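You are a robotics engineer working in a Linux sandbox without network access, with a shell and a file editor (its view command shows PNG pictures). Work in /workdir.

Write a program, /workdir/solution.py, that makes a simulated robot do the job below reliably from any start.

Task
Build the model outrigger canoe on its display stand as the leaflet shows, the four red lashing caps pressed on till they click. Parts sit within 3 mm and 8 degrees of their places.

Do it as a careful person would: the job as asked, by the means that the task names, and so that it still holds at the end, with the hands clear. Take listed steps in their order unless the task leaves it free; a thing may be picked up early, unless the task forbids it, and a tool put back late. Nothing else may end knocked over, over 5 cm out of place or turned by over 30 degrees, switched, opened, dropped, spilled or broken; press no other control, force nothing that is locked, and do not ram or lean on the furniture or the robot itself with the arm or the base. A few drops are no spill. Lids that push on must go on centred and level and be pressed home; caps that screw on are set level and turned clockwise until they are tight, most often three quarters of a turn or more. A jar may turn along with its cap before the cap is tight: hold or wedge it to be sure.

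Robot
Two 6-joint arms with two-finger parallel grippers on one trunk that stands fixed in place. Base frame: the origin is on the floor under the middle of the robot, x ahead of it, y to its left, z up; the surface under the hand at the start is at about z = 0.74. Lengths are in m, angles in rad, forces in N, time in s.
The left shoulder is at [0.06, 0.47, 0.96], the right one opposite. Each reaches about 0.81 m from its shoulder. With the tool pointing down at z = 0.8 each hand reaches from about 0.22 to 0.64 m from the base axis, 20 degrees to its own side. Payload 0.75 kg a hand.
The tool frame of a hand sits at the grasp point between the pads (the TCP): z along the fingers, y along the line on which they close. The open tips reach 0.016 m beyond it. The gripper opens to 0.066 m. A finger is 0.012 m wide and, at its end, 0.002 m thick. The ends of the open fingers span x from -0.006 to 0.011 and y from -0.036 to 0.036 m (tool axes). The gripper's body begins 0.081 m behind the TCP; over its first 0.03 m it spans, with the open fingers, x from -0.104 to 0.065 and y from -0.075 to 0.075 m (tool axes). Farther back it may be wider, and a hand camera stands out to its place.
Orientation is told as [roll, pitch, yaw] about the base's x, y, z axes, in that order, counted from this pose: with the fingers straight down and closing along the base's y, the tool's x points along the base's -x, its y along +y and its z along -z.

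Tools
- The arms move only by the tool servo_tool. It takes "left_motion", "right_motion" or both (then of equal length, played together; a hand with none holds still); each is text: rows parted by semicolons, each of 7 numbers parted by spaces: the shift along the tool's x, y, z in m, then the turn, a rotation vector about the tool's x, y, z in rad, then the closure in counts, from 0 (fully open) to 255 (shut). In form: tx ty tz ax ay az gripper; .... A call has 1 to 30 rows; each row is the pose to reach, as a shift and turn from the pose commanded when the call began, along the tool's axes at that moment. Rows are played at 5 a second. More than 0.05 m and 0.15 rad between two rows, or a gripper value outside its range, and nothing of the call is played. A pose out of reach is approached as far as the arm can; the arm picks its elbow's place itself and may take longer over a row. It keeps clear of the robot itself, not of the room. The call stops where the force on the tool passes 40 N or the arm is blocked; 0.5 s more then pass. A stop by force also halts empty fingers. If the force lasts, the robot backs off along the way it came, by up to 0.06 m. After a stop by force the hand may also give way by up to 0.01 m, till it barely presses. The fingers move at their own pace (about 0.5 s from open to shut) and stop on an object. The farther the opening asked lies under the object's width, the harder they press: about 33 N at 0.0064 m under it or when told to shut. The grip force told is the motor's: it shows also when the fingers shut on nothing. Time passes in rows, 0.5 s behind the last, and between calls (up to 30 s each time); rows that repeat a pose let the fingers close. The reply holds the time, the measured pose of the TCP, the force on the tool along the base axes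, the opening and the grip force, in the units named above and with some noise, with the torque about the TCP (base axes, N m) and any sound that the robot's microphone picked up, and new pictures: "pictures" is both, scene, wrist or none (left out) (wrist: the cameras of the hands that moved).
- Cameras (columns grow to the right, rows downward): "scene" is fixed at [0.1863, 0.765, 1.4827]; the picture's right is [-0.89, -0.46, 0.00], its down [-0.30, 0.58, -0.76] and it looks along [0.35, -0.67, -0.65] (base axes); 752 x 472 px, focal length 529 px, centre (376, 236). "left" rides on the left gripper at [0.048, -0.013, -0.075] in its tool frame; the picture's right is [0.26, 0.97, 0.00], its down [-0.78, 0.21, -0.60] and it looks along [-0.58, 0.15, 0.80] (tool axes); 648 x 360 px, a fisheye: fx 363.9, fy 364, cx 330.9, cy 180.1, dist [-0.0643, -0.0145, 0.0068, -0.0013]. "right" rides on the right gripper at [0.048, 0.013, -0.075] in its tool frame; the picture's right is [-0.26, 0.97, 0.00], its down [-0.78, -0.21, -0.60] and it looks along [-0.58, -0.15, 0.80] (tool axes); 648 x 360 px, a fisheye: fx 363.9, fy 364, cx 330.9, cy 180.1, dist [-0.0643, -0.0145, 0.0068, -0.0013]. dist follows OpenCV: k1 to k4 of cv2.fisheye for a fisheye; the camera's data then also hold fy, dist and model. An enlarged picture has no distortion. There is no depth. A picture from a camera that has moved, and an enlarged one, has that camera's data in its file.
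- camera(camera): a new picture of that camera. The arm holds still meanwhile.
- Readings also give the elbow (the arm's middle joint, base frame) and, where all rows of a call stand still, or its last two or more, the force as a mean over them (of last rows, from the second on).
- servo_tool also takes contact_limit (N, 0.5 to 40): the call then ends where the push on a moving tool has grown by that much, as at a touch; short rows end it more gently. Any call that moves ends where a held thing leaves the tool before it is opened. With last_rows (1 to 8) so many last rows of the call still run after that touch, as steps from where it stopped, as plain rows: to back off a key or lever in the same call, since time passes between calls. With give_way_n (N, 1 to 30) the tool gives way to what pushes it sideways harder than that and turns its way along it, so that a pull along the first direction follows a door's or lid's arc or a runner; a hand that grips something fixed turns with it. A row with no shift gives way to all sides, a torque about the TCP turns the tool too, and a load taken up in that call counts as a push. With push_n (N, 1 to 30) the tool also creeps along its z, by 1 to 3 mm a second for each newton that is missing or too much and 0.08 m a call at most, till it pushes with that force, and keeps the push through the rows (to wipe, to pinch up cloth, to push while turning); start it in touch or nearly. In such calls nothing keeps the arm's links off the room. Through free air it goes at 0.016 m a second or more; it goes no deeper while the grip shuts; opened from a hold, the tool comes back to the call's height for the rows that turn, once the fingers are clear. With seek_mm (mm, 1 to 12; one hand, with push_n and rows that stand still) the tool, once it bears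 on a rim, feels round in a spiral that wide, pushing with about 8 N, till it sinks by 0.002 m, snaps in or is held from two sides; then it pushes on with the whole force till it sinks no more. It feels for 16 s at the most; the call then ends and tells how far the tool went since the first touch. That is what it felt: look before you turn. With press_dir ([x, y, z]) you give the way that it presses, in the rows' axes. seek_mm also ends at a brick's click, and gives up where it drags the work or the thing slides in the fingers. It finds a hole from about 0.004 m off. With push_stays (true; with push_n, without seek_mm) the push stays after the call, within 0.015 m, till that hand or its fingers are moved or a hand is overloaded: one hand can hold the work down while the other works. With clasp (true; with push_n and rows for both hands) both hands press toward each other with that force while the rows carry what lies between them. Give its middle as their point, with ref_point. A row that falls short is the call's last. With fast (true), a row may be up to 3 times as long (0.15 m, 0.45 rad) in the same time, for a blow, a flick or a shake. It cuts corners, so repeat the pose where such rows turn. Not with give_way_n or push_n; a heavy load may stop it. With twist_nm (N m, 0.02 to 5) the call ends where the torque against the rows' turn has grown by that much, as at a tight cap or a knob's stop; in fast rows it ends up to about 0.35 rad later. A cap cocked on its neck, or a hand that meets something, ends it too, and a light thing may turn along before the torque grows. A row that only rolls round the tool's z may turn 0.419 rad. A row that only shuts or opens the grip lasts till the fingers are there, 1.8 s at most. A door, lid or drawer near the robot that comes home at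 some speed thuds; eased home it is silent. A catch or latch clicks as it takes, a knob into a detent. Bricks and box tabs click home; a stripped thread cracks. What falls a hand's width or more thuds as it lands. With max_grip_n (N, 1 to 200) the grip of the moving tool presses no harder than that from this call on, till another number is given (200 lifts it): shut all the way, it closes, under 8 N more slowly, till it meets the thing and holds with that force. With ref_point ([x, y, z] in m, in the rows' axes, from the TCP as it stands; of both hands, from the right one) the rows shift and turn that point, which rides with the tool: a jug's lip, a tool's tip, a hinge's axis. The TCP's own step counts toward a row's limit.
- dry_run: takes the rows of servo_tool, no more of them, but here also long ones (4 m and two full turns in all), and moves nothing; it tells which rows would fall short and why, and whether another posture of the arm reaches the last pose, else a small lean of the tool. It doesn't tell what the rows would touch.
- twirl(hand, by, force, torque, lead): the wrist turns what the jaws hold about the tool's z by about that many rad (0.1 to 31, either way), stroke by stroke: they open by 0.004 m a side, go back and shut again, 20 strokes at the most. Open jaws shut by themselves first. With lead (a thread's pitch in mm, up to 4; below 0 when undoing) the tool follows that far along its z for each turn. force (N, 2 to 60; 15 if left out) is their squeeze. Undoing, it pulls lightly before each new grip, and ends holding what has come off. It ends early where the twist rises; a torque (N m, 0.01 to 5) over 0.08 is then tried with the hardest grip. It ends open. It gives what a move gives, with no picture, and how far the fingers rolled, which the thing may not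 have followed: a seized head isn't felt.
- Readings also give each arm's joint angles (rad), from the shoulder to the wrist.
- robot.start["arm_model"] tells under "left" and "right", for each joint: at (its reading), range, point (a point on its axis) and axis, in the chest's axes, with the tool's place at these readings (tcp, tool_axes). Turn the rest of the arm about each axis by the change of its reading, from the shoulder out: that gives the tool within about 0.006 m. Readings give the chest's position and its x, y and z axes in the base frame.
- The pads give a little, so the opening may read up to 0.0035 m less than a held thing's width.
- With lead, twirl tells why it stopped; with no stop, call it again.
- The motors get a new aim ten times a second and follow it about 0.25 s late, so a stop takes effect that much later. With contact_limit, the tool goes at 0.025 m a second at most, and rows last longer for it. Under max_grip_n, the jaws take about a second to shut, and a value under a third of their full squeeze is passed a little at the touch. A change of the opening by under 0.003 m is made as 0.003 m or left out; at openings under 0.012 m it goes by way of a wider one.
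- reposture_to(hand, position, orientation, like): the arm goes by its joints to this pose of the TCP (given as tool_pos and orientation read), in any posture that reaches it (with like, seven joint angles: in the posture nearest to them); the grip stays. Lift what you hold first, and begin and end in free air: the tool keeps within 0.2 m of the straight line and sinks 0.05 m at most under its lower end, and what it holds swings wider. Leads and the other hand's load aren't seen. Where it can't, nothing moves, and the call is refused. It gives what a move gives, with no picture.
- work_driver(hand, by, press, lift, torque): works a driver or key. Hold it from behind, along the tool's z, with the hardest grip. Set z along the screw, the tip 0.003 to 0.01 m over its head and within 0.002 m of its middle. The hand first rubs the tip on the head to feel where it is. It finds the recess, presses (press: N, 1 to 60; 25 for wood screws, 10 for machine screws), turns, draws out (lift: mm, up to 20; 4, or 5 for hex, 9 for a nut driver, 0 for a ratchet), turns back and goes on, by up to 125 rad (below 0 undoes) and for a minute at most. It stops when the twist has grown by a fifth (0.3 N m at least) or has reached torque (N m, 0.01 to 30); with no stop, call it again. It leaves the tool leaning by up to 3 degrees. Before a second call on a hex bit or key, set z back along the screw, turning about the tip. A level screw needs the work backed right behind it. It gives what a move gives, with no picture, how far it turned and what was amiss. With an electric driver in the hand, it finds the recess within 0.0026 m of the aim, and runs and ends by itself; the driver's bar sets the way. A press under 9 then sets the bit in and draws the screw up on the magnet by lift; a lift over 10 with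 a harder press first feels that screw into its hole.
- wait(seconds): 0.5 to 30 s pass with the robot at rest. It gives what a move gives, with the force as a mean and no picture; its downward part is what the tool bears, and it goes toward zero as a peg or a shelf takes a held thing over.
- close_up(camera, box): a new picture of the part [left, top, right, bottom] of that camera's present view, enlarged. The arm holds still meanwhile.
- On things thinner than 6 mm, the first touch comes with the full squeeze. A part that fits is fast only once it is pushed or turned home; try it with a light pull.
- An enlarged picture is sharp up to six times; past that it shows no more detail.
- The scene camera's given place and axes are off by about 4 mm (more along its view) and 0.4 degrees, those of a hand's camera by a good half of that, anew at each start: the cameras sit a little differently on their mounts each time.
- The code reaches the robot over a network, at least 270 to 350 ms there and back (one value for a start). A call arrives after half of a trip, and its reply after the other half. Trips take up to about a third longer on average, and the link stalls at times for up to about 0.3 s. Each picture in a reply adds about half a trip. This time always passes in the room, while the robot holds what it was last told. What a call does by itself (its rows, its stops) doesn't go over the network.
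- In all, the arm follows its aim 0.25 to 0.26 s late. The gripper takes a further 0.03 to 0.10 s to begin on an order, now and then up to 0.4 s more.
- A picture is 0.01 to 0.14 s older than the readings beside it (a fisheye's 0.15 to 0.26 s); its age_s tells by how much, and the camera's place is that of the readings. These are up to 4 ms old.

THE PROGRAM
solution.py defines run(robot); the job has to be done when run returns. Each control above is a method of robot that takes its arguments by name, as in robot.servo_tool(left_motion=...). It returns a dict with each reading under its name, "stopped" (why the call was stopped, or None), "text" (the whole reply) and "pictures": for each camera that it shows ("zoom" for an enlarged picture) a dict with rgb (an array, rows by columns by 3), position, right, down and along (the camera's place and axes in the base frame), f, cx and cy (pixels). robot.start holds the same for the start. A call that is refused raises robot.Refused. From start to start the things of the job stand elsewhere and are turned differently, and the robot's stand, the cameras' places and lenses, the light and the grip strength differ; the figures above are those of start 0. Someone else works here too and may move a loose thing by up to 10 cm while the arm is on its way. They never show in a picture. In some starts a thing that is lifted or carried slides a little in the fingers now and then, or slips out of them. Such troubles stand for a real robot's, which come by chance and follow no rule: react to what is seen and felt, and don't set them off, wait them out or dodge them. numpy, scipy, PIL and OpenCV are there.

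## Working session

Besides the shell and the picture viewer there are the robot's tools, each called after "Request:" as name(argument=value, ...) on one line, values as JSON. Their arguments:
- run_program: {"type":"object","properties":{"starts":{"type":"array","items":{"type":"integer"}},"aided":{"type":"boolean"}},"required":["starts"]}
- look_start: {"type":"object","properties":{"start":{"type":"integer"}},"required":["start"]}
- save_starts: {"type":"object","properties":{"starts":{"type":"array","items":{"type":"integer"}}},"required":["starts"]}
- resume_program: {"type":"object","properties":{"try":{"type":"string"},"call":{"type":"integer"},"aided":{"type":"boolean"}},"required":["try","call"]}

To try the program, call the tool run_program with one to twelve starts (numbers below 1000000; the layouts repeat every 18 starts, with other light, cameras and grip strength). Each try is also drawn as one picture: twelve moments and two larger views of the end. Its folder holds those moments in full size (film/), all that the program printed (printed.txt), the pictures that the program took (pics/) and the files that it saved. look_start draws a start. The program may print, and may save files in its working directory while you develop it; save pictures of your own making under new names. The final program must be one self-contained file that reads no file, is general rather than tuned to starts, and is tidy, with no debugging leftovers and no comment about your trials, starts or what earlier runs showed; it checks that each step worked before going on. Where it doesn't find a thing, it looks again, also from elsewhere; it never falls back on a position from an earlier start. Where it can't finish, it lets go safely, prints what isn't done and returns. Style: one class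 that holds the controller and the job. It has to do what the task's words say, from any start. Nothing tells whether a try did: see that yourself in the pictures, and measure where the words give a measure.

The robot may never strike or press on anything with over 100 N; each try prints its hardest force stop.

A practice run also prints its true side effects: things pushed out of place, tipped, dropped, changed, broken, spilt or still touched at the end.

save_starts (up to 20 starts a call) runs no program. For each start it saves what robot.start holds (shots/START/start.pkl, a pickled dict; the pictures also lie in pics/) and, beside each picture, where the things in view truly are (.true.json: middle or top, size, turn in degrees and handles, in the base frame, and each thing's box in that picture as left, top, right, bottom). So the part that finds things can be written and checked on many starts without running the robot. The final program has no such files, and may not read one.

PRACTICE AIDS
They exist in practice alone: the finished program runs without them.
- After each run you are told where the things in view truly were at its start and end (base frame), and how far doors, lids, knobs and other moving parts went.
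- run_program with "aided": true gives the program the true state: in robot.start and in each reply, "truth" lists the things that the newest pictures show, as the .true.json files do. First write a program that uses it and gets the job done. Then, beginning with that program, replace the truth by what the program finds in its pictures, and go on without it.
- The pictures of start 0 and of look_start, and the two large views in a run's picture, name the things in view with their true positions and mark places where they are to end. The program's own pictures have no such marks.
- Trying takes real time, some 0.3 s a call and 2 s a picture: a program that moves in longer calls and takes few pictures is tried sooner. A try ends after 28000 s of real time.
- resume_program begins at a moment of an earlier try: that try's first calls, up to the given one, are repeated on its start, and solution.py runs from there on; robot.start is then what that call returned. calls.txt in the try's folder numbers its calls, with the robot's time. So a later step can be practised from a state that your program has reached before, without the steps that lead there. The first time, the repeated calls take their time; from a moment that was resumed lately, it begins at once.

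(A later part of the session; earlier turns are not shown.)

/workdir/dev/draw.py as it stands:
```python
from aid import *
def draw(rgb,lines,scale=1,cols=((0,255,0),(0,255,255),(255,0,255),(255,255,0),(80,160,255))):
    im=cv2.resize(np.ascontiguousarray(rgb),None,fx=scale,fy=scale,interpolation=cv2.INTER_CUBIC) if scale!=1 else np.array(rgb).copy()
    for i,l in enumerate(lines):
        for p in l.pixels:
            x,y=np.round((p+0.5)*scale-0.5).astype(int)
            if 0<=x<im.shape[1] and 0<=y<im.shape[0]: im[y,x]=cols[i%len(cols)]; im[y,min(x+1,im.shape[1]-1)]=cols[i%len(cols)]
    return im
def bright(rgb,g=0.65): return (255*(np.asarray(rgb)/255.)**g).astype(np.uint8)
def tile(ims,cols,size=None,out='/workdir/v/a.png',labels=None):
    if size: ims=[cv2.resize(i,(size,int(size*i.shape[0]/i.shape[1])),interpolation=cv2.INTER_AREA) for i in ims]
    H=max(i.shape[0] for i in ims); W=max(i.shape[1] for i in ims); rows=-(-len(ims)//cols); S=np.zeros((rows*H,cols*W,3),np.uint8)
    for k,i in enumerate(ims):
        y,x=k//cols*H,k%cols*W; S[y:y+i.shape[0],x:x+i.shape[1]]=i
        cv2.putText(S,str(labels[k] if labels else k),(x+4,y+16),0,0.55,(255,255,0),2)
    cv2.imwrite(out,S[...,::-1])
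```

```bash
cd /workdir; cat src/hands.py
```

```text
from core import *

REST = np.array([0.24, 0.42, 1.07])


class Hands(Core):
    def note(self, *words):
        pass

    # -------------------------------------------------------------- looking

    def look(self, camera, things, points=None, margin=0.012):
        """Photographs the points, or else the things, and fits the things to the picture."""
        if points is None:
            points = np.concatenate([apply(self.pose(thing), thing.form.corners) for thing in things])
        return self.match(self.photograph(camera, points, margin), things)

    def viewpoint(self, hand, points, distances, busy=(), across=(), unlike=(), without=()):
        """A pose from which the hand's camera sees the points, apart from the busy points and not along the ways across."""
        arm, centre, now = self.arms[hand], np.mean(points, 0), self.joints(hand)
        ahead, options = apply(arm.camera.T, unit(np.array([0, -0.25, 1]))) - arm.camera.T[:3, 3], []
        for yaw, pitch, roll, distance in self.random.uniform([-2.4, -1.0, -0.6, distances[0]], [2.4, 0.9, 0.6, distances[1]], (500, 4)):
            R = rotation(Z * (yaw - 0.5 * SIDE[hand])) @ rotation(Y * pitch) @ rotation(X * roll) @ DOWN
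            eye = centre - R @ ahead * distance
            options.append((frame(R, eye - R @ arm.camera.T[:3, 3]), eye))
        here = self.pose(arm.camera)
        if unit(apply(inverse(here), centre)) @ unit([0, -0.2, 1]) > 0.9 and distances[0] * 0.8 < norm(here[:3, 3] - centre) < distances[1] * 1.1:
            options.append((self.tool(hand), here[:3, 3]))
        rated = []
        for T, eye in options:
            q, ray = self.solve(hand, T), unit(centre - eye)
            if leeway(q) > 0.1 and q[2] > STRETCHED + 0.05 and T[0, 3] > 0.16 and ray[2] < -0.25:
                cost = norm(centre - eye) / distances[1] + 0.1 * norm(q - now) + sum(2 * (ray @ way) ** 2 for way in across) + sum(3 * max(0, ray @ way + 0.2) ** 2 for way in unlike)
                rated.append((cost + max(0, 0.3 - leeway(q)), T, q, eye))
        bodies = [(form, W) for thing, form, W, _ in self.bodies(arm.camera)
                  if not any(thing is t for t in without) and not (thing == "finger" and norm(W[:3, 3] - self.tool(hand)[:3, 3]) < 0.04)]
        solid, best = self.obstacles(hand), (np.inf, None)
        for cost, T, q, eye in sorted(rated, key=lambda option: option[0]):
            if cost >= best[0]:
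                break
            if self.clearance(hand, q, solid, self.opening(hand), self.load(hand)) > 0.025 and (
                    not len(busy) or self.clearance(hand, q, busy, WIDEST) > 0.028):
                shown = unhidden(points - eye, np.arange(len(points)), [(form, shifted(W, -eye), -1 * MM) for form, W in bodies])
                best = min(best, (cost + 3 * (1 - len(shown) / len(points)), T), key=lambda option: option[0])
        return best[1]

    def travel(self, hand, T, opening=None, insist=True):
        """Goes to T around all that is in the way, setting the fingers to the opening meanwhile; the other hand may have to yield."""
        goal = self.solve(hand, T)
        if leeway(goal) < -0.04:
            raise Setback("out of the %s hand's reach" % hand)
        try:
            path = self.route(hand, goal, max(opening or 0, self.opening(hand)))
        except Setback:
            if not insist:
                raise
            self.retire(OTHER[hand], False)
            return self.travel(hand, T, opening, False)
        if opening is not None:
            self.arms[hand].closure = int(np.interp(opening, *CLOSURES))
        self.play(hand, path, 0.25)

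    def peer(self, hand, points, distances, opening=WIDEST, **demands):
        """Takes the hand to a viewpoint, if there is one."""
        T = self.viewpoint(hand, points, distances, **demands)
        if T is not None:
            self.travel(hand, T, None if self.arms[hand].load else opening)
        return T is not None

    def retire(self, hand, insist=True):
        """Takes the hand out of the way, turned so that what it holds has room."""
        load, points = self.load(hand), self.cloud()
        poses = [frame(rotation(Z * yaw) @ DOWN, REST * [1, SIDE[hand], 1]) for yaw in (0, np.pi / 2, -np.pi / 2)]
        T = max(poses, key=lambda T: min(0.025, self.clearance(hand, self.solve(hand, T), points, WIDEST, load))) if load else poses[0]
        if norm((self.tool(hand) - T)[:3, 3]) > 0.04:
            self.travel(hand, T, None if load else WIDEST, insist)

    # -------------------------------------------------------------- choosing grasps

    def goal(self, step):
        """Where a step's part belongs, given where the parts that hold it are."""
        frames = [self.pose(host.thing) @ inverse(host.T) @ step.T for host in step.hosts]
        points = np.array([apply(W, point) for W, point in zip(frames, step.points)])
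        R = frames[0][:3, :3]
        if len(points) == 2:
            R = swing(R @ unit(step.points[1] - step.points[0]), unit(points[1] - points[0])) @ R
        return frame(R, points.mean(0) - R @ step.points.mean(0))

    def awkwardness(self, hand, T, width, lift=0.04):
        """A cost for the hand to stand at each T, go up by lift and back off, minding only its joints and the table."""
        q = self.solve(hand, T)
        room = leeway(q)
        free = (room > 0.03) & (tip_height(T, spread_for(width)) > TABLE) & (headroom(T, BODY[hand].corners) > 7 * MM)
        near = T[free]
        free[free] = np.minimum(*[leeway(self.solve(hand, shifted(near, way))) for way in (Z * lift, near[..., :3, 2] * -0.045)]) > 0
        lean = np.arccos(np.clip(-T[..., 2, 2], -1, 1))
        return np.where(free, 3 * np.maximum(0, 0.3 - room) + 4 * np.maximum(0, STRETCHED + 0.1 - q[..., 2]) + 0.5 * lean**2, np.inf)

    def tightness(self, hand, T, width, points):
        """A cost for how near the points the hand comes at T and on its way in."""
        gap = self.clearance(hand, self.solve(hand, T), points, spread_for(width), furniture=False)
        if gap < 2.5 * MM or self.clearance(hand, self.solve(hand, T @ frame(p=Z * -0.045)), points, spread_for(width), furniture=False) < 4 * MM:
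            return np.inf
        return max(0, 1 - gap / (8 * MM))

    def stances(self, name, W, hand, points, lift=0.04, askew=0):
        """For each grasp of a part at W, the least cost, and the turn of the part that has it."""
        spec = KINDS[name]
        points = points[norm(points - apply(W, spec.form.centre), axis=1) < spec.form.radius + 0.33]
        tools, widths = skewed(W @ spec.tools, spec.widths, askew)
        tools = raised(tools, widths)
        rough = self.awkwardness(hand, tools, widths, lift) + np.where(widths > WIDEST - 6 * MM, np.inf, 0)
        costs, turns = np.full(len(tools), np.inf), np.zeros(len(tools), int)
        for i, width in enumerate(widths[:, 0]):
            for j in np.argsort(rough[i]):
                if rough[i, j] >= costs[i] - 0.1:
                    break
                costs[i], turns[i] = min((costs[i], turns[i]), (rough[i, j] + self.tightness(hand, tools[i, j], width, points), j))
        return costs, turns

    def free_hands(self, thing=None):
        return [hand for hand, arm in self.arms.items() if arm.load is None or arm.load is thing]

    def access(self, thing, without=()):
        """The cost of taking up a part, and how far askew the fingers have to come for it."""
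        points = self.cloud([thing, *without])
        for askew in (0,) if thing.kind not in ("seat", "boom", "prow") or thing.parent else (0, 0.35, -0.35, 0.7, -0.7, 0.95, -0.95):
            cost = min(self.stances(thing.kind, self.pose(thing), hand, points, askew=askew)[0].min() for hand in self.free_hands(thing)) + 3 * abs(askew)
            if np.isfinite(cost):
                return cost, askew
        return np.inf, 0

    @staticmethod
    def leverage(step):
        """For each grasp, a cost for being beside the part's weight and far from its joints."""
        spec = KINDS[step.kind]
        return np.array([norm((g.point - spec.weight_at)[:2]) / 0.06 + norm(g.point - step.points.mean(0)) / 0.15 for g in spec.grasps])

    def free_spots(self, thing, points, keep_out=np.zeros((0, 3))):
        """Poses in which the part could be put down on the table, with a cost for each."""
        spec, (near, far, right, left) = KINDS[thing.kind], self.table
        low = cKDTree(np.concatenate([points[::3], keep_out[::3]])[:, :2])
        upright = spec.rests[0][2, 2] > 0.999
        poses = np.array([placed(x, y, TABLE / MM, yaw) @ rest for rest in spec.rests[:2] + spec.rests[:1]
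                          for x, y, yaw in self.random.uniform([near / MM, right / MM, 0], [far / MM, left / MM, 7], (700, 3))])
        outline = thinned(spec.form.skin, 40) @ poses[:, :2, :3].transpose(0, 2, 1) + poses[:, None, :2, 3]
        room = np.minimum(low.query(outline, distance_upper_bound=0.06)[0].min(1), 0.06)
        inside = ((outline > [near + 0.025, right]) & (outline < [far, left])).all((1, 2))
        costs = (0.06 - room) / 0.04 + (poses[:, 2, 2] < 0.999) * 1.5 * upright
        return poses[inside & (room > 0.018)], costs[inside & (room > 0.018)]

    def pair_gap(self, spec, hand, mine, theirs):
        """The gap between the two grippers when they hold one part, the grasps given by their flat indices."""
        key = (mine, theirs)[::SIDE[hand]]
        if key not in spec.gaps:
            (A, a), (B, b) = [(spec.tools.reshape(-1, 4, 4)[i], spread_for(spec.widths[i // len(spec.turns), 0])) for i in key]
            spec.gaps[key] = -1 if A[:3, 2] @ B[:3, 2] > 0.55 or norm(apply(A, PAD) - apply(B, PAD)) < 0.018 else min(
                gripper_gap("left", apply(inverse(A) @ B, gripper_points("right", b, 5)), a),
                gripper_gap("right", apply(inverse(B) @ A, gripper_points("left", a, 5)), b))
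        return spec.gaps[key]

    def plan(self, thing, finish, changes=2):
        """The cheapest way to end up holding a part, given the cost of finishing with each hand and grasp.

        Gives the cost and the first hold: hand, grasp, turn of the part, and the change of grasp that follows, if any.
        """
        spec, points, held = KINDS[thing.kind], self.cloud([thing]), getattr(thing.parent, "hand", None)
        count, askew, hands = len(spec.grasps), 0 if held else self.access(thing)[1], self.free_hands(thing)
        if held:
            start = {held: (np.where(np.arange(count) == self.nearest_grasp(thing)[0], 0, np.inf), np.zeros(count, int))}
        else:
            start = {hand: self.stances(thing.kind, self.pose(thing), hand, points, askew=askew) for hand in hands}
        values = {hand: finish[hand] if hand in hands else np.full(count, np.inf) for hand in HANDS}
        nexts, stops = {hand: [None] * count for hand in hands}, None
        for depth in range(changes + 1):
            cost, hand, i = min((cost, hand, i) for hand in start for i, cost in enumerate(start[hand][0] + values[hand]))
            if cost < 3 * (depth + 1) or depth == changes or all(np.isinf(costs).all() for costs in values.values()):
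                return cost, Record(hand=hand, grasp=spec.grasps[i], turn=spec.turns[start[hand][1][i]], change=nexts[hand][i], askew=askew)
            stops = stops or self.stops(thing, points)
            better = {hand: values[hand].copy() for hand in HANDS}
            for hand, change in itertools.product(hands, (self.relay, self.handover)):
                for i, cost, how in change(spec, hand, stops, values, points):
                    if cost < better[hand][i]:
                        better[hand][i], nexts[hand][i] = cost, how
            values = better

    def stops(self, thing, points):
        """Poses on the table and in the air in which a part could change its grasp, with each hand's cost of each grasp there."""
        spec = KINDS[thing.kind]
        spots, costs = self.free_spots(thing, points)
        some = np.argsort(costs + 4 * np.abs(spots[:, 1, 3]) + self.random.uniform(0, 1.5, len(costs)))[:40 if len(spec.turns) > 2 else 160]
        air = np.array([frame(R, centre - R @ spec.weight_at) for R, centre in zip(
            Rotation.random(250, self.random).as_matrix(), self.random.uniform([0.27, -0.07, 0.93], [0.4, 0.07, 1.04], (250, 3)))])
        solid = cKDTree(points)
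        air = air[[len(spec.turns) <= 2 and solid.query(apply(W, thinned(spec.form.skin, 40)))[0].min() > 0.05
                   and apply(W, spec.form.corners)[:, 2].min() > TABLE + 0.05 for W in air]]
        table = {hand: self.awkwardness(hand, raised(spots[some, None, None] @ spec.tools, spec.widths), spec.widths) for hand in HANDS}
        aloft = {hand: 0.3 * self.awkwardness(hand, air[:, None, None] @ spec.tools, spec.widths, 0) for hand in HANDS}
        return Record(spots=spots[some], spot_costs=costs[some], table=table, air=air, aloft=aloft)

    def relay(self, spec, hand, stops, values, points):
        """For each of the hand's grasps, the best place to put the part down and take it anew."""
        def checked(hand, costs, spot):
            """The least of the costs (by grasp and turn) at a spot that has room for the hand."""
            for flat in np.argsort(costs, axis=None)[:6]:
                i, j = divmod(flat, costs.shape[1])
                if np.isfinite(costs[i, j]):
                    width = spec.grasps[i].width
                    cost = costs[i, j] + self.tightness(hand, raised(stops.spots[spot] @ spec.tools[i, j], width), width, points[::2])
                    if np.isfinite(cost):
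                        return cost, j
            return np.inf, 0

        onward = stops.spot_costs + [min(checked(other, stops.table[other][spot] + values[other][:, None], spot)[0] for other in HANDS)
                                     for spot in range(len(stops.spots))]
        totals = stops.table[hand] + onward[:, None, None] + 2
        for i in range(len(spec.grasps)):
            for spot in np.argsort(totals[:, i].min(1))[:4]:
                cost, j = checked(hand, np.where(np.arange(len(spec.grasps))[:, None] == i, totals[spot], np.inf), spot)
                if np.isfinite(cost):
                    yield i, cost, Record(T=stops.spots[spot] @ spec.turns[j], taker=None)
                    break

    def handover(self, spec, hand, stops, values, points):
        """For each of the hand's grasps, the best pose and grasp in which the other hand takes the part over."""
        other, turns = OTHER[hand], len(spec.turns)
        if not len(stops.air):
            return
        takes = (stops.aloft[other] + values[other][:, None]).reshape(len(stops.air), -1)
        takers = [j for j in np.argsort(takes.min(0))[:70] if np.isfinite(takes[:, j].min())]
        for i in range(len(spec.grasps) if takers else 0):
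            totals, best = stops.aloft[hand][:, i, :1] + takes[:, takers] + 2, (np.inf, None)
            for k in np.argsort(totals.min(0)):
                stop = totals[:, k].argmin()
                if totals[stop, k] >= best[0]:
                    break
                gap = self.pair_gap(spec, hand, i * turns, takers[k])
                cost = totals[stop, k] + 2 * max(0, 1 - gap / (16 * MM))
                if gap > 7 * MM and cost < best[0]:
                    best = cost, Record(T=stops.air[stop], taker=spec.grasps[takers[k] // turns], turn=spec.turns[takers[k] % turns])
            yield i, *best

    def nearest_grasp(self, thing):
        """The indices of the grasp and turn that come closest to how a part is held."""
        spec = KINDS[thing.kind]
        off = thing.T @ spec.tools
        misses = norm(off[..., :3, :3] @ PAD + off[..., :3, 3] - PAD, axis=-1) / 0.02 + norm(off[..., :3, :3] - np.eye(3), axis=(-2, -1))
        return np.unravel_index(misses.argmin(), misses.shape)

    # -------------------------------------------------------------- taking and letting go

    def rename(self, thing, turn):
        """Gives a symmetric part the frame that is turned by turn."""
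        A = adjoint(inverse(turn))
        thing.T = thing.T @ turn
        self.covariance[thing.at] = A @ self.covariance[thing.at]
        self.covariance[:, thing.at] = self.covariance[:, thing.at] @ A.T

    def settle(self, hand, T, point, within, tries=4, speed=0.05):
        """Goes to T and corrects till the point (in the tool's frame) is within these mm along the base axes."""
        for _ in range(tries):
            miss = apply(self.tool(hand), point) - apply(T, point)
            if norm(miss / (np.array(within) * MM)) < 1 and angle(self.tool(hand), T) < 0.012:
                return
            self.slide(hand, T, speed)

    def make_room(self, hand, poses, load=None):
        """Sends the other hand to its rest if it is in the way of these poses."""
        other = OTHER[hand]
        points = self.arm_cloud(other, self.joints(other), self.opening(other), self.load(other))
        if any(self.clearance(hand, self.solve(hand, T), points, WIDEST, load, furniture=False) < 0.028 for T in poses):
            self.retire(other)

    def pick(self, thing, hand, grasp, askew=0):
        arm, opening = self.arms[hand], spread_for(skewed(grasp.T, grasp.width, askew)[1])

        def stance(back):
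            return raised(*skewed(self.pose(thing) @ grasp.T, grasp.width, askew)) @ frame(p=-Z * back)

        giver = getattr(thing.parent, "hand", None)
        if not giver:
            self.make_room(hand, [stance(0), stance(0.045), shifted(stance(0), Z * 0.05)], (thing.form, inverse(grasp.T)))
        wide = self.clearance(hand, self.solve(hand, stance(0.045)), self.obstacles(hand), WIDEST) > 8 * MM
        self.travel(hand, stance(0.045), WIDEST if wide else opening)
        self.loosen(thing, [1.5, 1.5, 0.2], [0.003, 0.003, 0.02])
        self.sighted(arm.camera, thing)
        arm.closure, arm.grasp = int(np.interp(opening, *CLOSURES)), grasp
        self.slide(hand, stance(0.02))
        self.sighted(arm.camera, thing, apply(self.pose(thing), grasp.point))
        self.slide(hand, stance(0))
        self.settle(hand, stance(0), PAD, [1.6, 1.6, 1.6], 3)
        self.grip(hand, 0)
        self.note("grip", thing.kind, hand, round(self.opening(hand) / MM, 1), round(grasp.width / MM, 1))
        if not -5 * MM < self.opening(hand) - grasp.width < 2.5 * MM or self.opening(hand) < 0.8 * MM:
            self.open_and_leave(hand)
            self.lose(thing, "the fingers did not close on the %s" % thing.kind)
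        self.attach(thing, arm)
        arm.load, arm.held_at = thing, self.opening(hand)
        if giver:
            self.open_and_leave(giver)
        point, closing = apply(thing.T, grasp.point), thing.T[:3, :3] @ grasp.T[:3, 1]
        R = swing(closing, Y)
        thing.T = frame(R, point * [1, 0, 1] - R @ point) @ thing.T
        self.loosen(thing, np.add([0.7, 0.7, 0.5], 4 * abs(askew)), [0.015, 0.025, 0.015], self.tool(hand) @ frame(p=PAD))

    def forget(self, thing, fallen=False):
        thing.lingers = not hasattr(thing.parent, "hand")
        self.attach(thing, None)
        thing.found, thing.fallen, thing.seen_at = False, thing.fallen or fallen, self.middle(thing)

    def lose(self, thing, why, fallen=False):
        """Gives up a thing's pose, unless it is in a hand, and with it the step."""
        if not hasattr(thing.parent, "hand"):
            self.forget(thing, fallen)
        raise Setback(why)

    def sighted(self, camera, thing, point=None):
        """Makes sure of a thing's pose, or of its part around a point between the fingers."""
        things = [thing, *(self.fingers(camera.parent) if point is not None else [])]
        points = None if point is None else [point, *[apply(self.pose(finger), PAD) for finger in things[1:]]]
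        scores = self.look(camera, things, points, 0.02 if point is None else min(0.045, 0.012 + thing.form.radius))
        self.note("  sighted", thing.kind, scores)
        if scores[0] < (FAIR if point is None else POOR) and not self.regain(thing, [camera]):
            self.lose(thing, "the %s is not where it was" % thing.kind)

    def regain(self, thing, cameras):
        """Finds a thing again that has shifted a little, in the fingers or where it stands."""
        hand, W, memory = getattr(thing.parent, "hand", None), self.pose(thing), self.remember()
        about = self.tool(hand) @ frame(p=PAD) if hand else frame(p=self.middle(thing))
        shift, turn = np.array([[6, 0.5, 6], [0.02, 0.4, 0.02]] if hand else [[5, 5, 2], [0.04, 0.04, 0.15]])
        views = [self.expose(self.photograph(camera, apply(W, thing.form.corners), 0.03), self.things) for camera in cameras]
        steps = self.random.normal(size=(1500, 6)) * np.r_[shift * MM, turn]
        poses = np.array([about @ twist(step) for step in steps]) @ inverse(about) @ W
        T = best_poses(views, thing.form, poses, 0.3 * shift + 0.6, 0.15 * turn + 0.01, apply(inverse(W), about[:3, 3]), 8, about[:3, :3])[0][0]
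        thing.T = inverse(self.pose(thing.parent)) @ T
        self.loosen(thing, 0.3 * shift + 0.5, 0.15 * turn + 0.01, about)
        scores = np.array([self.match(view, [thing])[0] for view in views])
        self.note("  REGAIN", thing.kind, scores, untwist(inverse(about) @ self.pose(thing) @ inverse(W) @ about) * 1e3)
        if not (scores > FAIR).any() or (scores < POOR).any():
            self.restore(memory)
            return False
        return True

    def open_and_leave(self, hand):
        arm = self.arms[hand]
        arm.load = None
        self.grip(hand, spread_for(arm.grasp.width))
        self.slide(hand, self.tool(hand) @ frame(p=-Z * 0.045), 0.1)

    def release(self, hand, parent):
        thing = self.arms[hand].load
        self.attach(thing, parent)
        self.loosen(thing, [0.7, 0.7, 1.5], 0.02)
        self.open_and_leave(hand)

    def carry(self, hand, W):
        """Takes the held part to the pose W."""
        T = W @ inverse(self.arms[hand].load.T)
        self.make_room(hand, [T, shifted(T, Z * 0.04), shifted(T, Z * -0.03)], self.load(hand))
        self.travel(hand, T)

    def grounded(self, hand, T):
        """The tool's pose T, moved up or down till the held part or the fingertips just reach the table."""
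        arm = self.arms[hand]
        lowest = (T @ arm.load.T)[..., 2, :] @ np.c_[arm.load.form.corners, np.ones(len(arm.load.form.corners))].T
        return shifted(T, (TABLE - np.minimum(lowest.min(-1), tip_height(T, spread_for(arm.grasp.width)) - 1.5 * MM))[..., None] * Z)

    def put_down(self, hand, W):
        thing = self.arms[hand].load
        self.carry(hand, shifted(W, Z * 0.025))
        self.loosen_grip(hand)
        self.sighted(self.arms[hand].camera, thing)
        T = self.grounded(hand, np.array([W @ inverse(thing.T), self.tool(hand)]))
        fits = np.isfinite(self.awkwardness(hand, T, self.arms[hand].grasp.width)) & [angle(*T) < 0.25, True]
        if not fits.any():
            raise Setback("the %s has turned in the fingers" % thing.kind)
        for height in (0.006, -0.001):
            self.slide(hand, shifted(T[fits.argmax()], Z * height), 0.04, learn=height > 0)
        self.release(hand, None)
        self.lay(thing, 2, 0.05)
        thing.fallen = True
        self.sighted(self.arms[hand].camera, thing)

    def loosen_grip(self, hand):
        """Allows for the held part's having crept in the fingers, which keep it midway between them."""
        arm, pads = self.arms[hand], self.tool(hand) @ frame(p=PAD)
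        thing, spec, (i, j) = arm.load, KINDS[arm.load.kind], self.nearest_grasp(arm.load)
        self.loosen(thing, [1, 0.3, 1], [0.01, 0.035, 0.01], pads)
        aside = apply(thing.T @ spec.turns[j], spec.grasps[i].point)[1]
        self.assume(thing, shifted(self.pose(thing), -aside * pads[:3, 1]), [999, 0.4, 999], 99, arm, pads)

    def set_aside(self, hand, keep_out=np.zeros((0, 3))):
        """Puts the held part down on a free spot of the table; if the hand can't lean as far as that takes, the part is left to tip over."""
        thing, points, width = self.arms[hand].load, self.cloud(), self.arms[hand].grasp.width
        spots, costs = self.free_spots(thing, points, keep_out)
        costs, level = costs + 3 * norm(spots[:, :2, 3] - [0.4, 0.25 * SIDE[hand]], axis=1), spots @ inverse(thing.T)
        upright = unit(np.cross(level[:, :3, 2], -Z)) * np.arccos(np.clip(-level[:, 2, 2:3], -1, 1))
        for share in (0, 0.15, 0.3, 0.6, 1):
            tools = level.copy()
            tools[:, :3, :3] = Rotation.from_rotvec(share * upright).as_matrix() @ level[:, :3, :3]
            tools = self.grounded(hand, tools)
            totals = costs + self.awkwardness(hand, tools, width) + 150 * np.maximum(0, (tools - level)[:, 2, 3] - 5 * MM)
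            for i in np.argsort(totals)[:60]:
                if np.isfinite(totals[i] + self.tightness(hand, tools[i], width, points)):
                    return self.put_down(hand, tools[i] @ thing.T)
        raise Setback("no place to put the %s down" % thing.kind)

    def ground(self, points, without=None):
        """The height of the table, the stand's board or a rack under these points."""
        height = TABLE + 0 * points[..., 0]
        for thing in self.things:
            if thing.kind in TOPS and thing.found and thing is not without:
                over = (np.abs(apply(inverse(self.pose(thing)), points)[..., :2]) < TOPS[thing.kind][:2]).all(-1)
                height = np.where(over, TABLE + TOPS[thing.kind][2], height)
        return height

    def resting(self, thing):
        """The pose at rest on the ground that is nearest to a thing's own."""
        spec, W = KINDS[thing.kind], self.pose(thing)
        rest = max((rest @ turn for rest in spec.rests for turn in spec.turns), key=lambda rest: rest[2, :3] @ W[2, :3])
        yaw = heading(frame(swing(W[:3, :3] @ rest[2, :3], Z) @ W[:3, :3] @ rest[:3, :3].T))
        weight = apply(W, spec.weight_at)
        return frame(rotation(Z * yaw), [*weight[:2], self.ground(weight, thing)]) @ rest

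    def lay(self, thing, shift, turn, about=None):
        """Takes it that a thing has come to rest on the table, near its present pose."""
        self.put(thing, None, self.resting(thing))
        self.loosen(thing, [shift, shift, 0.2], [0.002, 0.002, turn], about)

    def fetch(self, thing, finish, most=3):
        """Gets hold of a part, changing the grasp up to so many times; gives the hand."""
        for changes in np.minimum((3, 2, 2, 1, 1, 0), most):
            if not hasattr(thing.parent, "hand"):
                self.uncover(thing)
            cost, hold = self.plan(thing, finish, changes)
            self.note("plan %.2f" % cost, hold.hand, hold.grasp.point * 1e3, hold.grasp.T[:3, 2], hold.change and ("handover" if hold.change.taker else "relay"))
            if np.isinf(cost) and hasattr(thing.parent, "hand") and most:
                self.set_aside(thing.parent.hand)
                continue
            if np.isinf(cost):
                break
            if hasattr(thing.parent, "hand"):
                self.rename(thing, KINDS[thing.kind].turns[self.nearest_grasp(thing)[1]])
            else:
                self.rename(thing, hold.turn)
                self.pick(thing, hold.hand, hold.grasp, hold.askew)
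                self.slide(hold.hand, shifted(self.tool(hold.hand), Z * 0.035))
            if not hold.change:
                return hold.hand
            if hold.change.taker:
                self.carry(hold.hand, hold.change.T)
                self.rename(thing, hold.change.turn)
                self.loosen_grip(hold.hand)
                self.pick(thing, OTHER[hold.hand], hold.change.taker)
                self.slide(hold.hand, self.tool(hold.hand) @ frame(p=-Z * 0.03), 0.1)
                self.retire(hold.hand)
            else:
                self.put_down(hold.hand, hold.change.T)
        raise Setback("no way to take the %s to its place" % thing.kind)

    def uncover(self, thing):
        """Puts aside the loose parts that keep the hands from a thing."""
        while np.isinf(self.access(thing)[0]):
            loose = sorted((other for other in self.loose() if other is not thing and not other.blocked),
                           key=lambda other: norm(self.middle(other) - self.middle(thing)) - other.form.radius)[:5]
            for count in (1, 2, 3):
                cost, group = min([(self.access(thing, group)[0] + sum(other.form.radius for other in group) / 0.06, group)
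                                   for group in itertools.combinations(loose, count)], key=lambda option: option[0], default=(np.inf, ()))
                if np.isfinite(cost):
                    break
            else:
                raise Setback("no way to take the %s" % thing.kind)
            thing.blocked, middle = True, self.middle(thing)
            try:
                self.park(min(group, key=lambda other: self.access(other)[0]), middle + circle(0, 0, 0, 70) * MM)
            finally:
                thing.blocked = False

    def loose(self):
        return [thing for thing in self.things if thing.found and thing.parent is None and KINDS[thing.kind].grasps and thing.kind != "stand"]

    def park(self, thing, keep_out):
        """Moves a part to a free spot of the table."""
        self.note("park", thing.kind)
        spec = KINDS[thing.kind]
        spots, costs = self.free_spots(thing, self.cloud([thing]), keep_out)
        tools = raised(spots[np.argsort(costs)[:80], None, None] @ spec.tools, spec.widths)
        finish = {hand: np.sort(self.awkwardness(hand, tools, spec.widths).min(2), 0)[:3].sum(0) / 3 for hand in HANDS}
        self.set_aside(self.fetch(thing, finish), keep_out)

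    def finishing(self, step, thing):
        points = self.cloud([thing])
        return {hand: 1.5 * self.stances(step.kind, self.goal(step), hand, points, step.depth + 0.02)[0] + self.leverage(step) for hand in HANDS}
```

```bash
cd /workdir; cat src/seek.py; cat dev/exp6.py; cat dev/devkit.py
```

```text
from hands import *

LOOKOUTS = ((0.31, 0.07, -0.15), (0.44, 0.2, -0.5), (0.48, 0.46, -0.15), (0.3, 0.36, -0.15))
# How far the table's brightness and colour may differ between one camera's pictures.
DRIFT = np.array([0.3, 0.08, 0.08])


class Seek(Hands):
    # -------------------------------------------------------------- finding things

    def overview(self, camera, points=None):
        """A wide picture around the points, or of what lies ahead of a hand's fingers; it also tells the table's colour."""
        ahead = apply(self.pose(camera), unit(np.array([0, -0.25, 1])))
        view = self.expose(self.photograph(camera, ahead, 0.57) if points is None else self.photograph(camera, points, 0.09))
        pixels = np.argwhere(view.free[::8, ::8])[:, ::-1] * 8
        spots = self.rays_to(view, pixels, TABLE)[:, :2]
        x, y = pixels[((spots > self.area[0] + [0.02, 0.1]) & (spots < self.area[1] - 0.08)).all(1)].T
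        if len(x) > 100 or not camera.colours:
            camera.colours.append(np.median(view.image[y, x] if len(x) else view.image[view.free], 0))
            camera.table = np.median(camera.colours, 0)
            view.table = camera.table + np.clip(camera.colours[-1] - camera.table, -DRIFT, DRIFT)
        return view

    def find_edge(self):
        """Finds the table's front edge: the farthest long line across the scene camera's picture."""
        xs, slopes, ys = np.arange(0.15, 0.43, 0.002), np.linspace(-0.03, 0.03, 13), np.linspace(-0.5, 0.5, 100)
        lines = np.stack(np.broadcast_arrays(xs[:, None, None] + slopes[:, None] * ys, ys, TABLE), -1)
        view = self.expose(self.photograph(self.scene, lines[[0, -1], 0].reshape(-1, 3)))
        pixels = project(view, lines @ view.back[:3, :3].T + view.back[:3, 3])
        x, y = np.moveaxis(np.clip(pixels + 0.5, 0, view.size - 1).astype(int), -1, 0)
        near = closeness(view, pixels, np.gradient(pixels, axis=2)[..., ::-1] * [-1, 1], 2.5)
        support = ((near * view.free[y, x]).sum(2) / (view.free[y, x].sum(2) + 10)).max(1)
        self.area[0, 0] = xs[support > 0.55].max(initial=self.area[0, 0])
        self.note("edge", self.area[0, 0], [(round(x, 3), round(s, 2)) for x, s in zip(xs.tolist(), support.tolist()) if s > 0.4][-6:])

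    def rays_to(self, view, pixels, heights):
        """Where the rays through these pixels come down to these heights."""
        eye = self.pose(view.camera)
        rays = np.c_[(pixels - view.centre) / view.f, np.ones(len(pixels))] @ eye[:3, :3].T
        return eye[:3, 3] + rays * ((heights - eye[2, 3]) / np.minimum(rays[:, 2], -1e-3))[:, None]

    def on_table(self, view, name, rests, count=6000):
        """The poses in which the view may show a part that lies in one of these ways, and their likeness."""
        form, pixels, points = KINDS[name].form, [], []
        for tone in np.unique(form.tones[form.tones > 0]):
            found = np.argwhere((tone_maps(view)[tone] > 0.8) & view.free)[:, ::-1]
            spots = self.rays_to(view, found, TABLE)[:, :2]
            found, number = found[((spots > self.area[0]) & (spots < self.area[1])).all(1)], int(count * np.mean(form.tones == tone))
            if len(found) > 30:
                pixels += list(self.random.choice(found, number))
                points += list(self.random.choice(form.skin[form.tones == tone], number))
        if len(pixels) < count / 8:
            return []
        turning, count = len(KINDS[name].turns) <= 2 or len(rests) > 1, len(pixels)
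        poses = np.array(rests)[self.random.integers(len(rests), size=count)]
        poses[:, :3] = Rotation.from_rotvec(self.random.uniform(0, 2 * np.pi * turning, (count, 1)) * Z).as_matrix() @ poses[:, :3]
        points = np.einsum("nij,nj->ni", poses[:, :3, :3], points) + poses[:, :3, 3]
        ground = self.ground(self.rays_to(view, np.array(pixels), TABLE + 0.015 + points[:, 2]) - points)
        poses[:, :3, 3] += self.rays_to(view, np.array(pixels), ground + points[:, 2]) - points
        step = 0.22 * form.radius / MM + 2
        poses, _ = best_poses([view], form, poses, [step, step, 0], [0, 0, 0.35 * turning], form.centre)
        return list(zip(*best_poses([view], form, poses, [3, 3, 5], [0.05, 0.05, 0.03], form.centre, 12)))

    def in_rack(self, view, name):
        """The same for a part that stands in its rack."""
        poses = np.array(self.slots(name))
        self.expose(view, [thing for thing in self.things if thing.kind.endswith("rack")])
        return list(zip(*best_poses([view], KINDS[name].form, poses, 2.5, 0.05, 0 * Z))) if len(poses) else []

    def confirm(self, camera, thing, T, racked):
        """Checks in an enlarged picture that the thing is at T (camera frame), and enters it there if so."""
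        view = self.photograph(camera, apply(self.pose(camera) @ T, thing.form.corners))
        before, results = self.remember(), [(0.66 if thing.kind.endswith("rack") else 0.58, self.remember())]
        for settled in (True, False)[:1 + (thing.fallen or thing.kind in ("platform", "prow"))]:
            self.put(thing, camera, T)
            middle = self.middle(thing)
            self.loosen(thing, [1, 1, 7], [0.06, 0.06, 0.03], frame(swing(Z, unit(middle - self.pose(camera)[:3, 3])), middle))
            self.attach(thing, None)
            if settled and racked:
                rack, apart, height, _ = SLOTS[thing.kind]
                slots = [apply(self.pose(self.the(rack)), np.array([x, 0, height]) * MM) for x in (-apart, apart)]
                self.assume(thing, frame(thing.T[:3, :3], min(slots, key=lambda slot: norm(slot - thing.T[:3, 3]))), 1.5, 1, self.the(rack))
            elif settled:
                self.assume(thing, self.resting(thing), [99, 99, 0.4], [0.004, 0.004, 9])
            results.append((np.nan_to_num(self.align(view, [thing])[0]) - 0.03 * (not settled), self.remember()))
            self.restore(before)
        score, memory = max(results, key=lambda result: result[0])
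        self.restore(memory)
        if thing.found and KINDS[thing.kind].grasps and (score < 0.68 or camera is self.scene):
            thing.glimpse = unit(self.middle(thing) - self.pose(camera)[:3, 3])
        self.note("confirm", camera.name, thing.kind, [round(r[0], 2) for r in results[1:]], thing.found and (self.middle(thing) * 1e3).round())
        return thing.found

    def still_there(self, camera, thing):
        return not self.look(camera, [thing])[0] < FAIR or self.regain(thing, [camera])

    def scan(self, view):
        """Forgets the loose things that a view doesn't show at their places, and finds those that are missing."""
        known = [thing for thing in self.things if thing.found and thing.parent is None and inside(view, apply(view.back, self.middle(thing)))]
        self.note("known", view.camera.name, self.match(view, known[:5]))
        for thing in known:
            if KINDS[thing.kind].grasps and thing.step is None and view.camera is not self.scene:
                beneath = [other for other in known if other is thing or not KINDS[other.kind].grasps]
                like = best_poses([self.expose(view, beneath)], thing.form, self.pose(thing)[None], 1.5, 0.02, thing.form.centre, 1)[1][0]
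                if like[2] > 0.7 and merit(like) < 0.5 and not self.still_there(view.camera, thing):
                    self.forget(thing)
                if merit(like) < 0.6 and like[2] >= 0.7: self.note("  weak", thing.kind, like, thing.found)
        cells = apply(view.back, CELLS)
        x, y = np.clip(project(view, cells), 0, view.size - 1).astype(int).T
        room = cv2.distanceTransform(self.expose(view).free.astype(np.uint8), cv2.DIST_L2, 3)[y, x] * cells[:, 2] / view.f
        self.searched += (np.clip(room / 0.025, 0, 1) * np.minimum(0.3 / norm(cells, axis=1), 1)) ** 2
        for name in dict.fromkeys(thing.kind for thing in self.things if not thing.found):
            spec, missing = KINDS[name], [thing for thing in self.things if thing.kind == name and not thing.found]
            fallen = any(thing.fallen for thing in missing)
            options = [(T, like, True) for T, like in self.in_rack(view, name)] if name in SLOTS else []
            if fallen or name == "prow" or name not in SLOTS:
                self.expose(view, [thing for thing in self.things if thing.kind in TOPS and (fallen or name in ("prow", "platform"))])
                options += [(T, like, False) for T, like in self.on_table(view, name, spec.rests if fallen or name == "prow" else spec.rests[:1])]
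            options, tried, most = [(view.back @ T, like, racked) for T, like, racked in options], [], len(missing) + 2
            for T, like, racked in sorted(options, key=lambda option: -merit(option[1])):
                middle = apply(T, spec.form.centre)
                if missing and len(tried) < most and merit(like) > 0.57 and like[1] > 0.45 and like[2] > 0.7 - 0.15 * racked and all(
                        norm(np.cross(middle, ray)) > 0.009 + 0.2 * spec.form.radius for ray in tried):
                    tried.append(unit(middle))
                    self.note("  try", name, like)
                    if self.confirm(view.camera, missing[0], T, racked):
                        missing.pop(0)

    def visit(self, points, distances, **demands):
        """Takes the nearer free hand to look at the points; gives its camera if that could be done."""
        nearer = HANDS[int(points[:, 1].mean() < 0)]
        hand = OTHER[nearer] if self.arms[nearer].load else nearer
        with contextlib.suppress(Setback):
            self.retire(OTHER[hand])
            return self.peer(hand, points, distances, **demands) and self.arms[hand].camera

    def all_found(self, wanted):
        """Tells whether these things are found, after a second look from another side at all that has only been glimpsed."""
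        for thing in self.things:
            ray, thing.glimpse = thing.glimpse, None
            if thing.found and ray is not None:
                points = apply(self.pose(thing), thinned(thing.form.skin, 12))
                camera = self.visit(points, np.add((0.17, 0.32), thing.form.radius), across=[ray, 0.5 * Z], without=[thing])
                self.loosen(thing, [1.5, 1.5, 0.5], 0.02)
                if camera and not self.still_there(camera, thing):
                    thing.found = thing.lingers = False
                self.note("recheck", thing.kind, bool(camera), thing.found)
        return all(thing.found for thing in wanted)

    def examine(self, points, wanted, across):
        """Looks for the wanted things around the points: with the scene camera, then with a hand's from across these ways."""
        self.note("examine", (points.mean(0) * 1e3).round(), [thing.kind for thing in wanted if not thing.found])
        self.scan(self.overview(self.scene, points))
        camera = not self.all_found(wanted) and self.visit(points, (0.28, 0.44), across=across)
        if camera:
            self.scan(self.overview(camera))

    def search(self, wanted, near=None, views=20):
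        """Looks till the wanted things are found: in their racks, near a point, and where it has looked least."""
        for thing in wanted:
            if thing.kind in SLOTS and not self.all_found([thing]) and self.slots(thing.kind):
                points = np.concatenate([apply(W, thinned(thing.form.skin, 8)) for W in self.slots(thing.kind)])
                self.examine(points, [thing], [0.6 * Z, 0.7 * self.pose(self.the(SLOTS[thing.kind][0]))[:3, 0]])
        interest = 0.03 + (0 if near is None else np.exp(-0.5 * (norm((CELLS - near)[:, :2], axis=1) / 0.08) ** 2))
        interest, around = interest * (CELLS[:, 0] > self.area[0, 0] + 0.02), norm(CELLS[:, None] - CELLS, axis=2) < 0.07
        for i in range(views):
            if self.all_found(wanted):
                return
            weights = interest * 0.1**self.searched * np.clip(cKDTree(self.cloud()[:, :2]).query(CELLS[:, :2])[0] / 0.02, 0.3, 1)
            patch = np.nonzero(around[np.argmax(around @ weights)])[0]
            self.searched[patch] += 0.4
            self.examine(CELLS[patch[np.argsort(-weights[patch])[:8]]], wanted, [0.6 * rotation(Z * i) @ X, 0.6 * (Z if i % 2 else rotation(Z * i) @ Y)])

    def find_again(self, thing):
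        """Looks for a thing that has been moved or has fallen, first around the place where it last was."""
        self.searched[:] = 0
        self.search([thing], thing.seen_at, 7)
        if not self.all_found([thing]):
            thing.fallen, self.searched[:] = True, 0
            self.search([thing], thing.seen_at)
        if not self.all_found([thing]):
            raise Setback("found no %s" % thing.kind)

    def calibrate(self):
        """Learns the errors of each arm from views of the large parts and of its fingers."""
        large = [thing for thing in self.things[:3] if thing.found]
        if not large:
            raise Setback("found no stand")
        points = np.array([self.middle(thing) + Z * 0.03 for thing in large])
        for hand, arm in self.arms.items():
            ray = 0 * X
            for opening in (WIDEST, 0.03, 0.01):
                if self.peer(hand, points, (0.24, 0.33), across=[ray], opening=opening):
                    ray, fingers = unit(points.mean(0) - self.pose(arm.camera)[:3, 3]), self.fingers(arm)
                    self.note("cal", self.look(arm.camera, large),
                    self.look(arm.camera, fingers, [apply(self.pose(finger), PAD) for finger in fingers], 0.02))
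            self.retire(hand)

    def survey(self):
        for hand in HANDS:
            self.slide(hand, frame(DOWN, [*self.tool(hand)[:2, 3], 1.08]), 0.15)
        for hand in HANDS:
            self.retire(hand)
        self.find_edge()
        for hand in HANDS:
            for x, y, yaw in LOOKOUTS:
                self.travel(hand, frame(rotation(Z * yaw * SIDE[hand]) @ DOWN, [x, y * SIDE[hand], 1.07]))
                self.scan(self.overview(self.arms[hand].camera))
            self.retire(hand)
        self.search(self.things[:LARGE], views=10)
        self.calibrate()
        wanted = [thing for thing in self.things if thing.kind != "rail"]
        self.search(wanted, views=8)
        for rack in {rack for rack, *_ in SLOTS.values()} - {SLOTS[thing.kind][0] for thing in self.things if thing.found and thing.kind in SLOTS}:
            self.forget(self.the(rack))
        self.search(wanted, views=8)
        spots = self.cloud()[:, :2]
        self.table = min(spots[:, 0].min(), self.area[0, 0] + 0.04), 0.68, spots[:, 1].min(), spots[:, 1].max()
        self.front = max(self.table[0] + 0.06, 0.385)
from devkit import *
from job import *
import traceback
class Exp(Dev,Job):
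    def note(b,*a): b.say(*a)
    def overview(b,*a):
        v=super().overview(*a); cv2.imwrite('o/w%04d.jpg'%b.robot.n,bright(v.rgb)[...,::-1],[1,88]); return v
    def survey(b):
        super().survey(); pickle.dump([(t.kind,b.pose(t),t.found) for t in b.things],open('layout.pkl','wb')); b.say('MISSING',[t.kind for t in b.things if not t.found])
def run(robot):
    if robot.start['t']<1: b=Exp(Tap(robot)); b.begin(); go=b.build
    else: b=resume(Exp,robot,*open('/workdir/dev/resume.txt').read().split()); go=b.carry_on
    try: go()
    except Exception as e: b.say(traceback.format_exc()); print('FAILED',repr(e))
    try: b.finish()
    except Exception as e: b.say(traceback.format_exc())
"""development wrappers: logging, overlays, snapshots"""
from draw import *
import os,copy
class Dev:
    tag=''; keep=False
    def begin(s): s.views=[]; s.t0=time.time(); os.makedirs('o',exist_ok=True)
    def say(s,*a): print('[%d %.0fs]'%(s.robot.n,s.reading['t']),*a,file=open('log.txt','a'))
    def align(s,view,things,*a,**k):
        sc=super().align(view,things,*a,**k); n=s.robot.n
        im=draw(bright(view.rgb),s.outlines(view,things,700)); cv2.putText(im,'%d %s %s'%(n,view.camera.name,' '.join('%s%.2f'%((t.kind or 'f')[:3],x) for t,x in zip(things,sc))),(5,im.shape[0]-8),0,0.7,(255,255,0),2)
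        cv2.imwrite('o/%04d.jpg'%n,im[...,::-1],[1,88])
        if s.keep:
            arm=view.camera.parent
            pickle.dump(dict(pic=s.robot.last['pictures']['zoom'],Tc=s.pose(view.camera),cam=view.camera.name,mount=view.camera.T,w={h:s.opening(h) for h in HANDS},tools={h:s.tool(h) for h in HANDS},q={h:s.joints(h) for h in HANDS},
                things=[(t.kind,s.pose(t),getattr(t.parent,'hand',None)) for t in s.things if t.found],tag=s.tag),open('o/%04d.pkl'%n,'wb'))
        return sc
    def send(s,hand,aims,**k):
        q0=s.joints(hand); a0=joints_for(hand,s.aim(hand))
        try: super().send(hand,aims,**k)
        finally: pickle.dump(dict(n=s.robot.n,hand=hand,q0=q0,a0=a0,aims=[joints_for(hand,a) for a in aims[-3:]],count=len(aims),q=s.joints(hand),F=s.reading[hand+'_contact_force'],T=s.reading[hand+'_ft_torque']),open('moves.pkl','ab'))
    def snap(s,name):
        d={k:v for k,v in vars(s).items() if k not in('robot','views')}; d['reading']={k:v for k,v in s.reading.items() if k!='pictures'}
        forms={id(v.form):k for k,v in KINDS.items()}
        class P(pickle.Pickler):
            def persistent_id(p,o): return forms.get(id(o))
        P(open('snap_%s_%d.pkl'%(name,s.robot.n),'wb')).dump(d)
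    def unsnap(s,path):
        class U(pickle.Unpickler):
            def persistent_load(p,k): return KINDS[k].form
        vars(s).update(U(open(path,'rb')).load()); s.robot.n=int(path.split('_')[-1][:-4]); s.begin()
def sheet(run,ids,cols=4,size=480,out='/workdir/v/a.png'):
    import glob
    d=glob.glob('/workdir/runs/%s*'%run)[0]; fs=sorted(glob.glob(d+'/o/*.jpg'))
    fs=[f for f in fs if (ids[0]<=int(f[-8:-4])<=ids[1] if isinstance(ids,tuple) else int(f[-8:-4]) in ids)]
    tile([cv2.imread(f)[...,::-1] for f in fs],cols,size,out,['']*len(fs))
def resume(cls,robot,run,name):
    import glob
    b=cls.__new__(cls); b.robot=Tap(robot); b.unsnap(glob.glob('/workdir/runs/%s*/snap_%s_*.pkl'%(run,name))[-1]); return b
if __name__=='__main__': sheet(sys.argv[1],eval(sys.argv[2]),*map(int,sys.argv[3:]))
```

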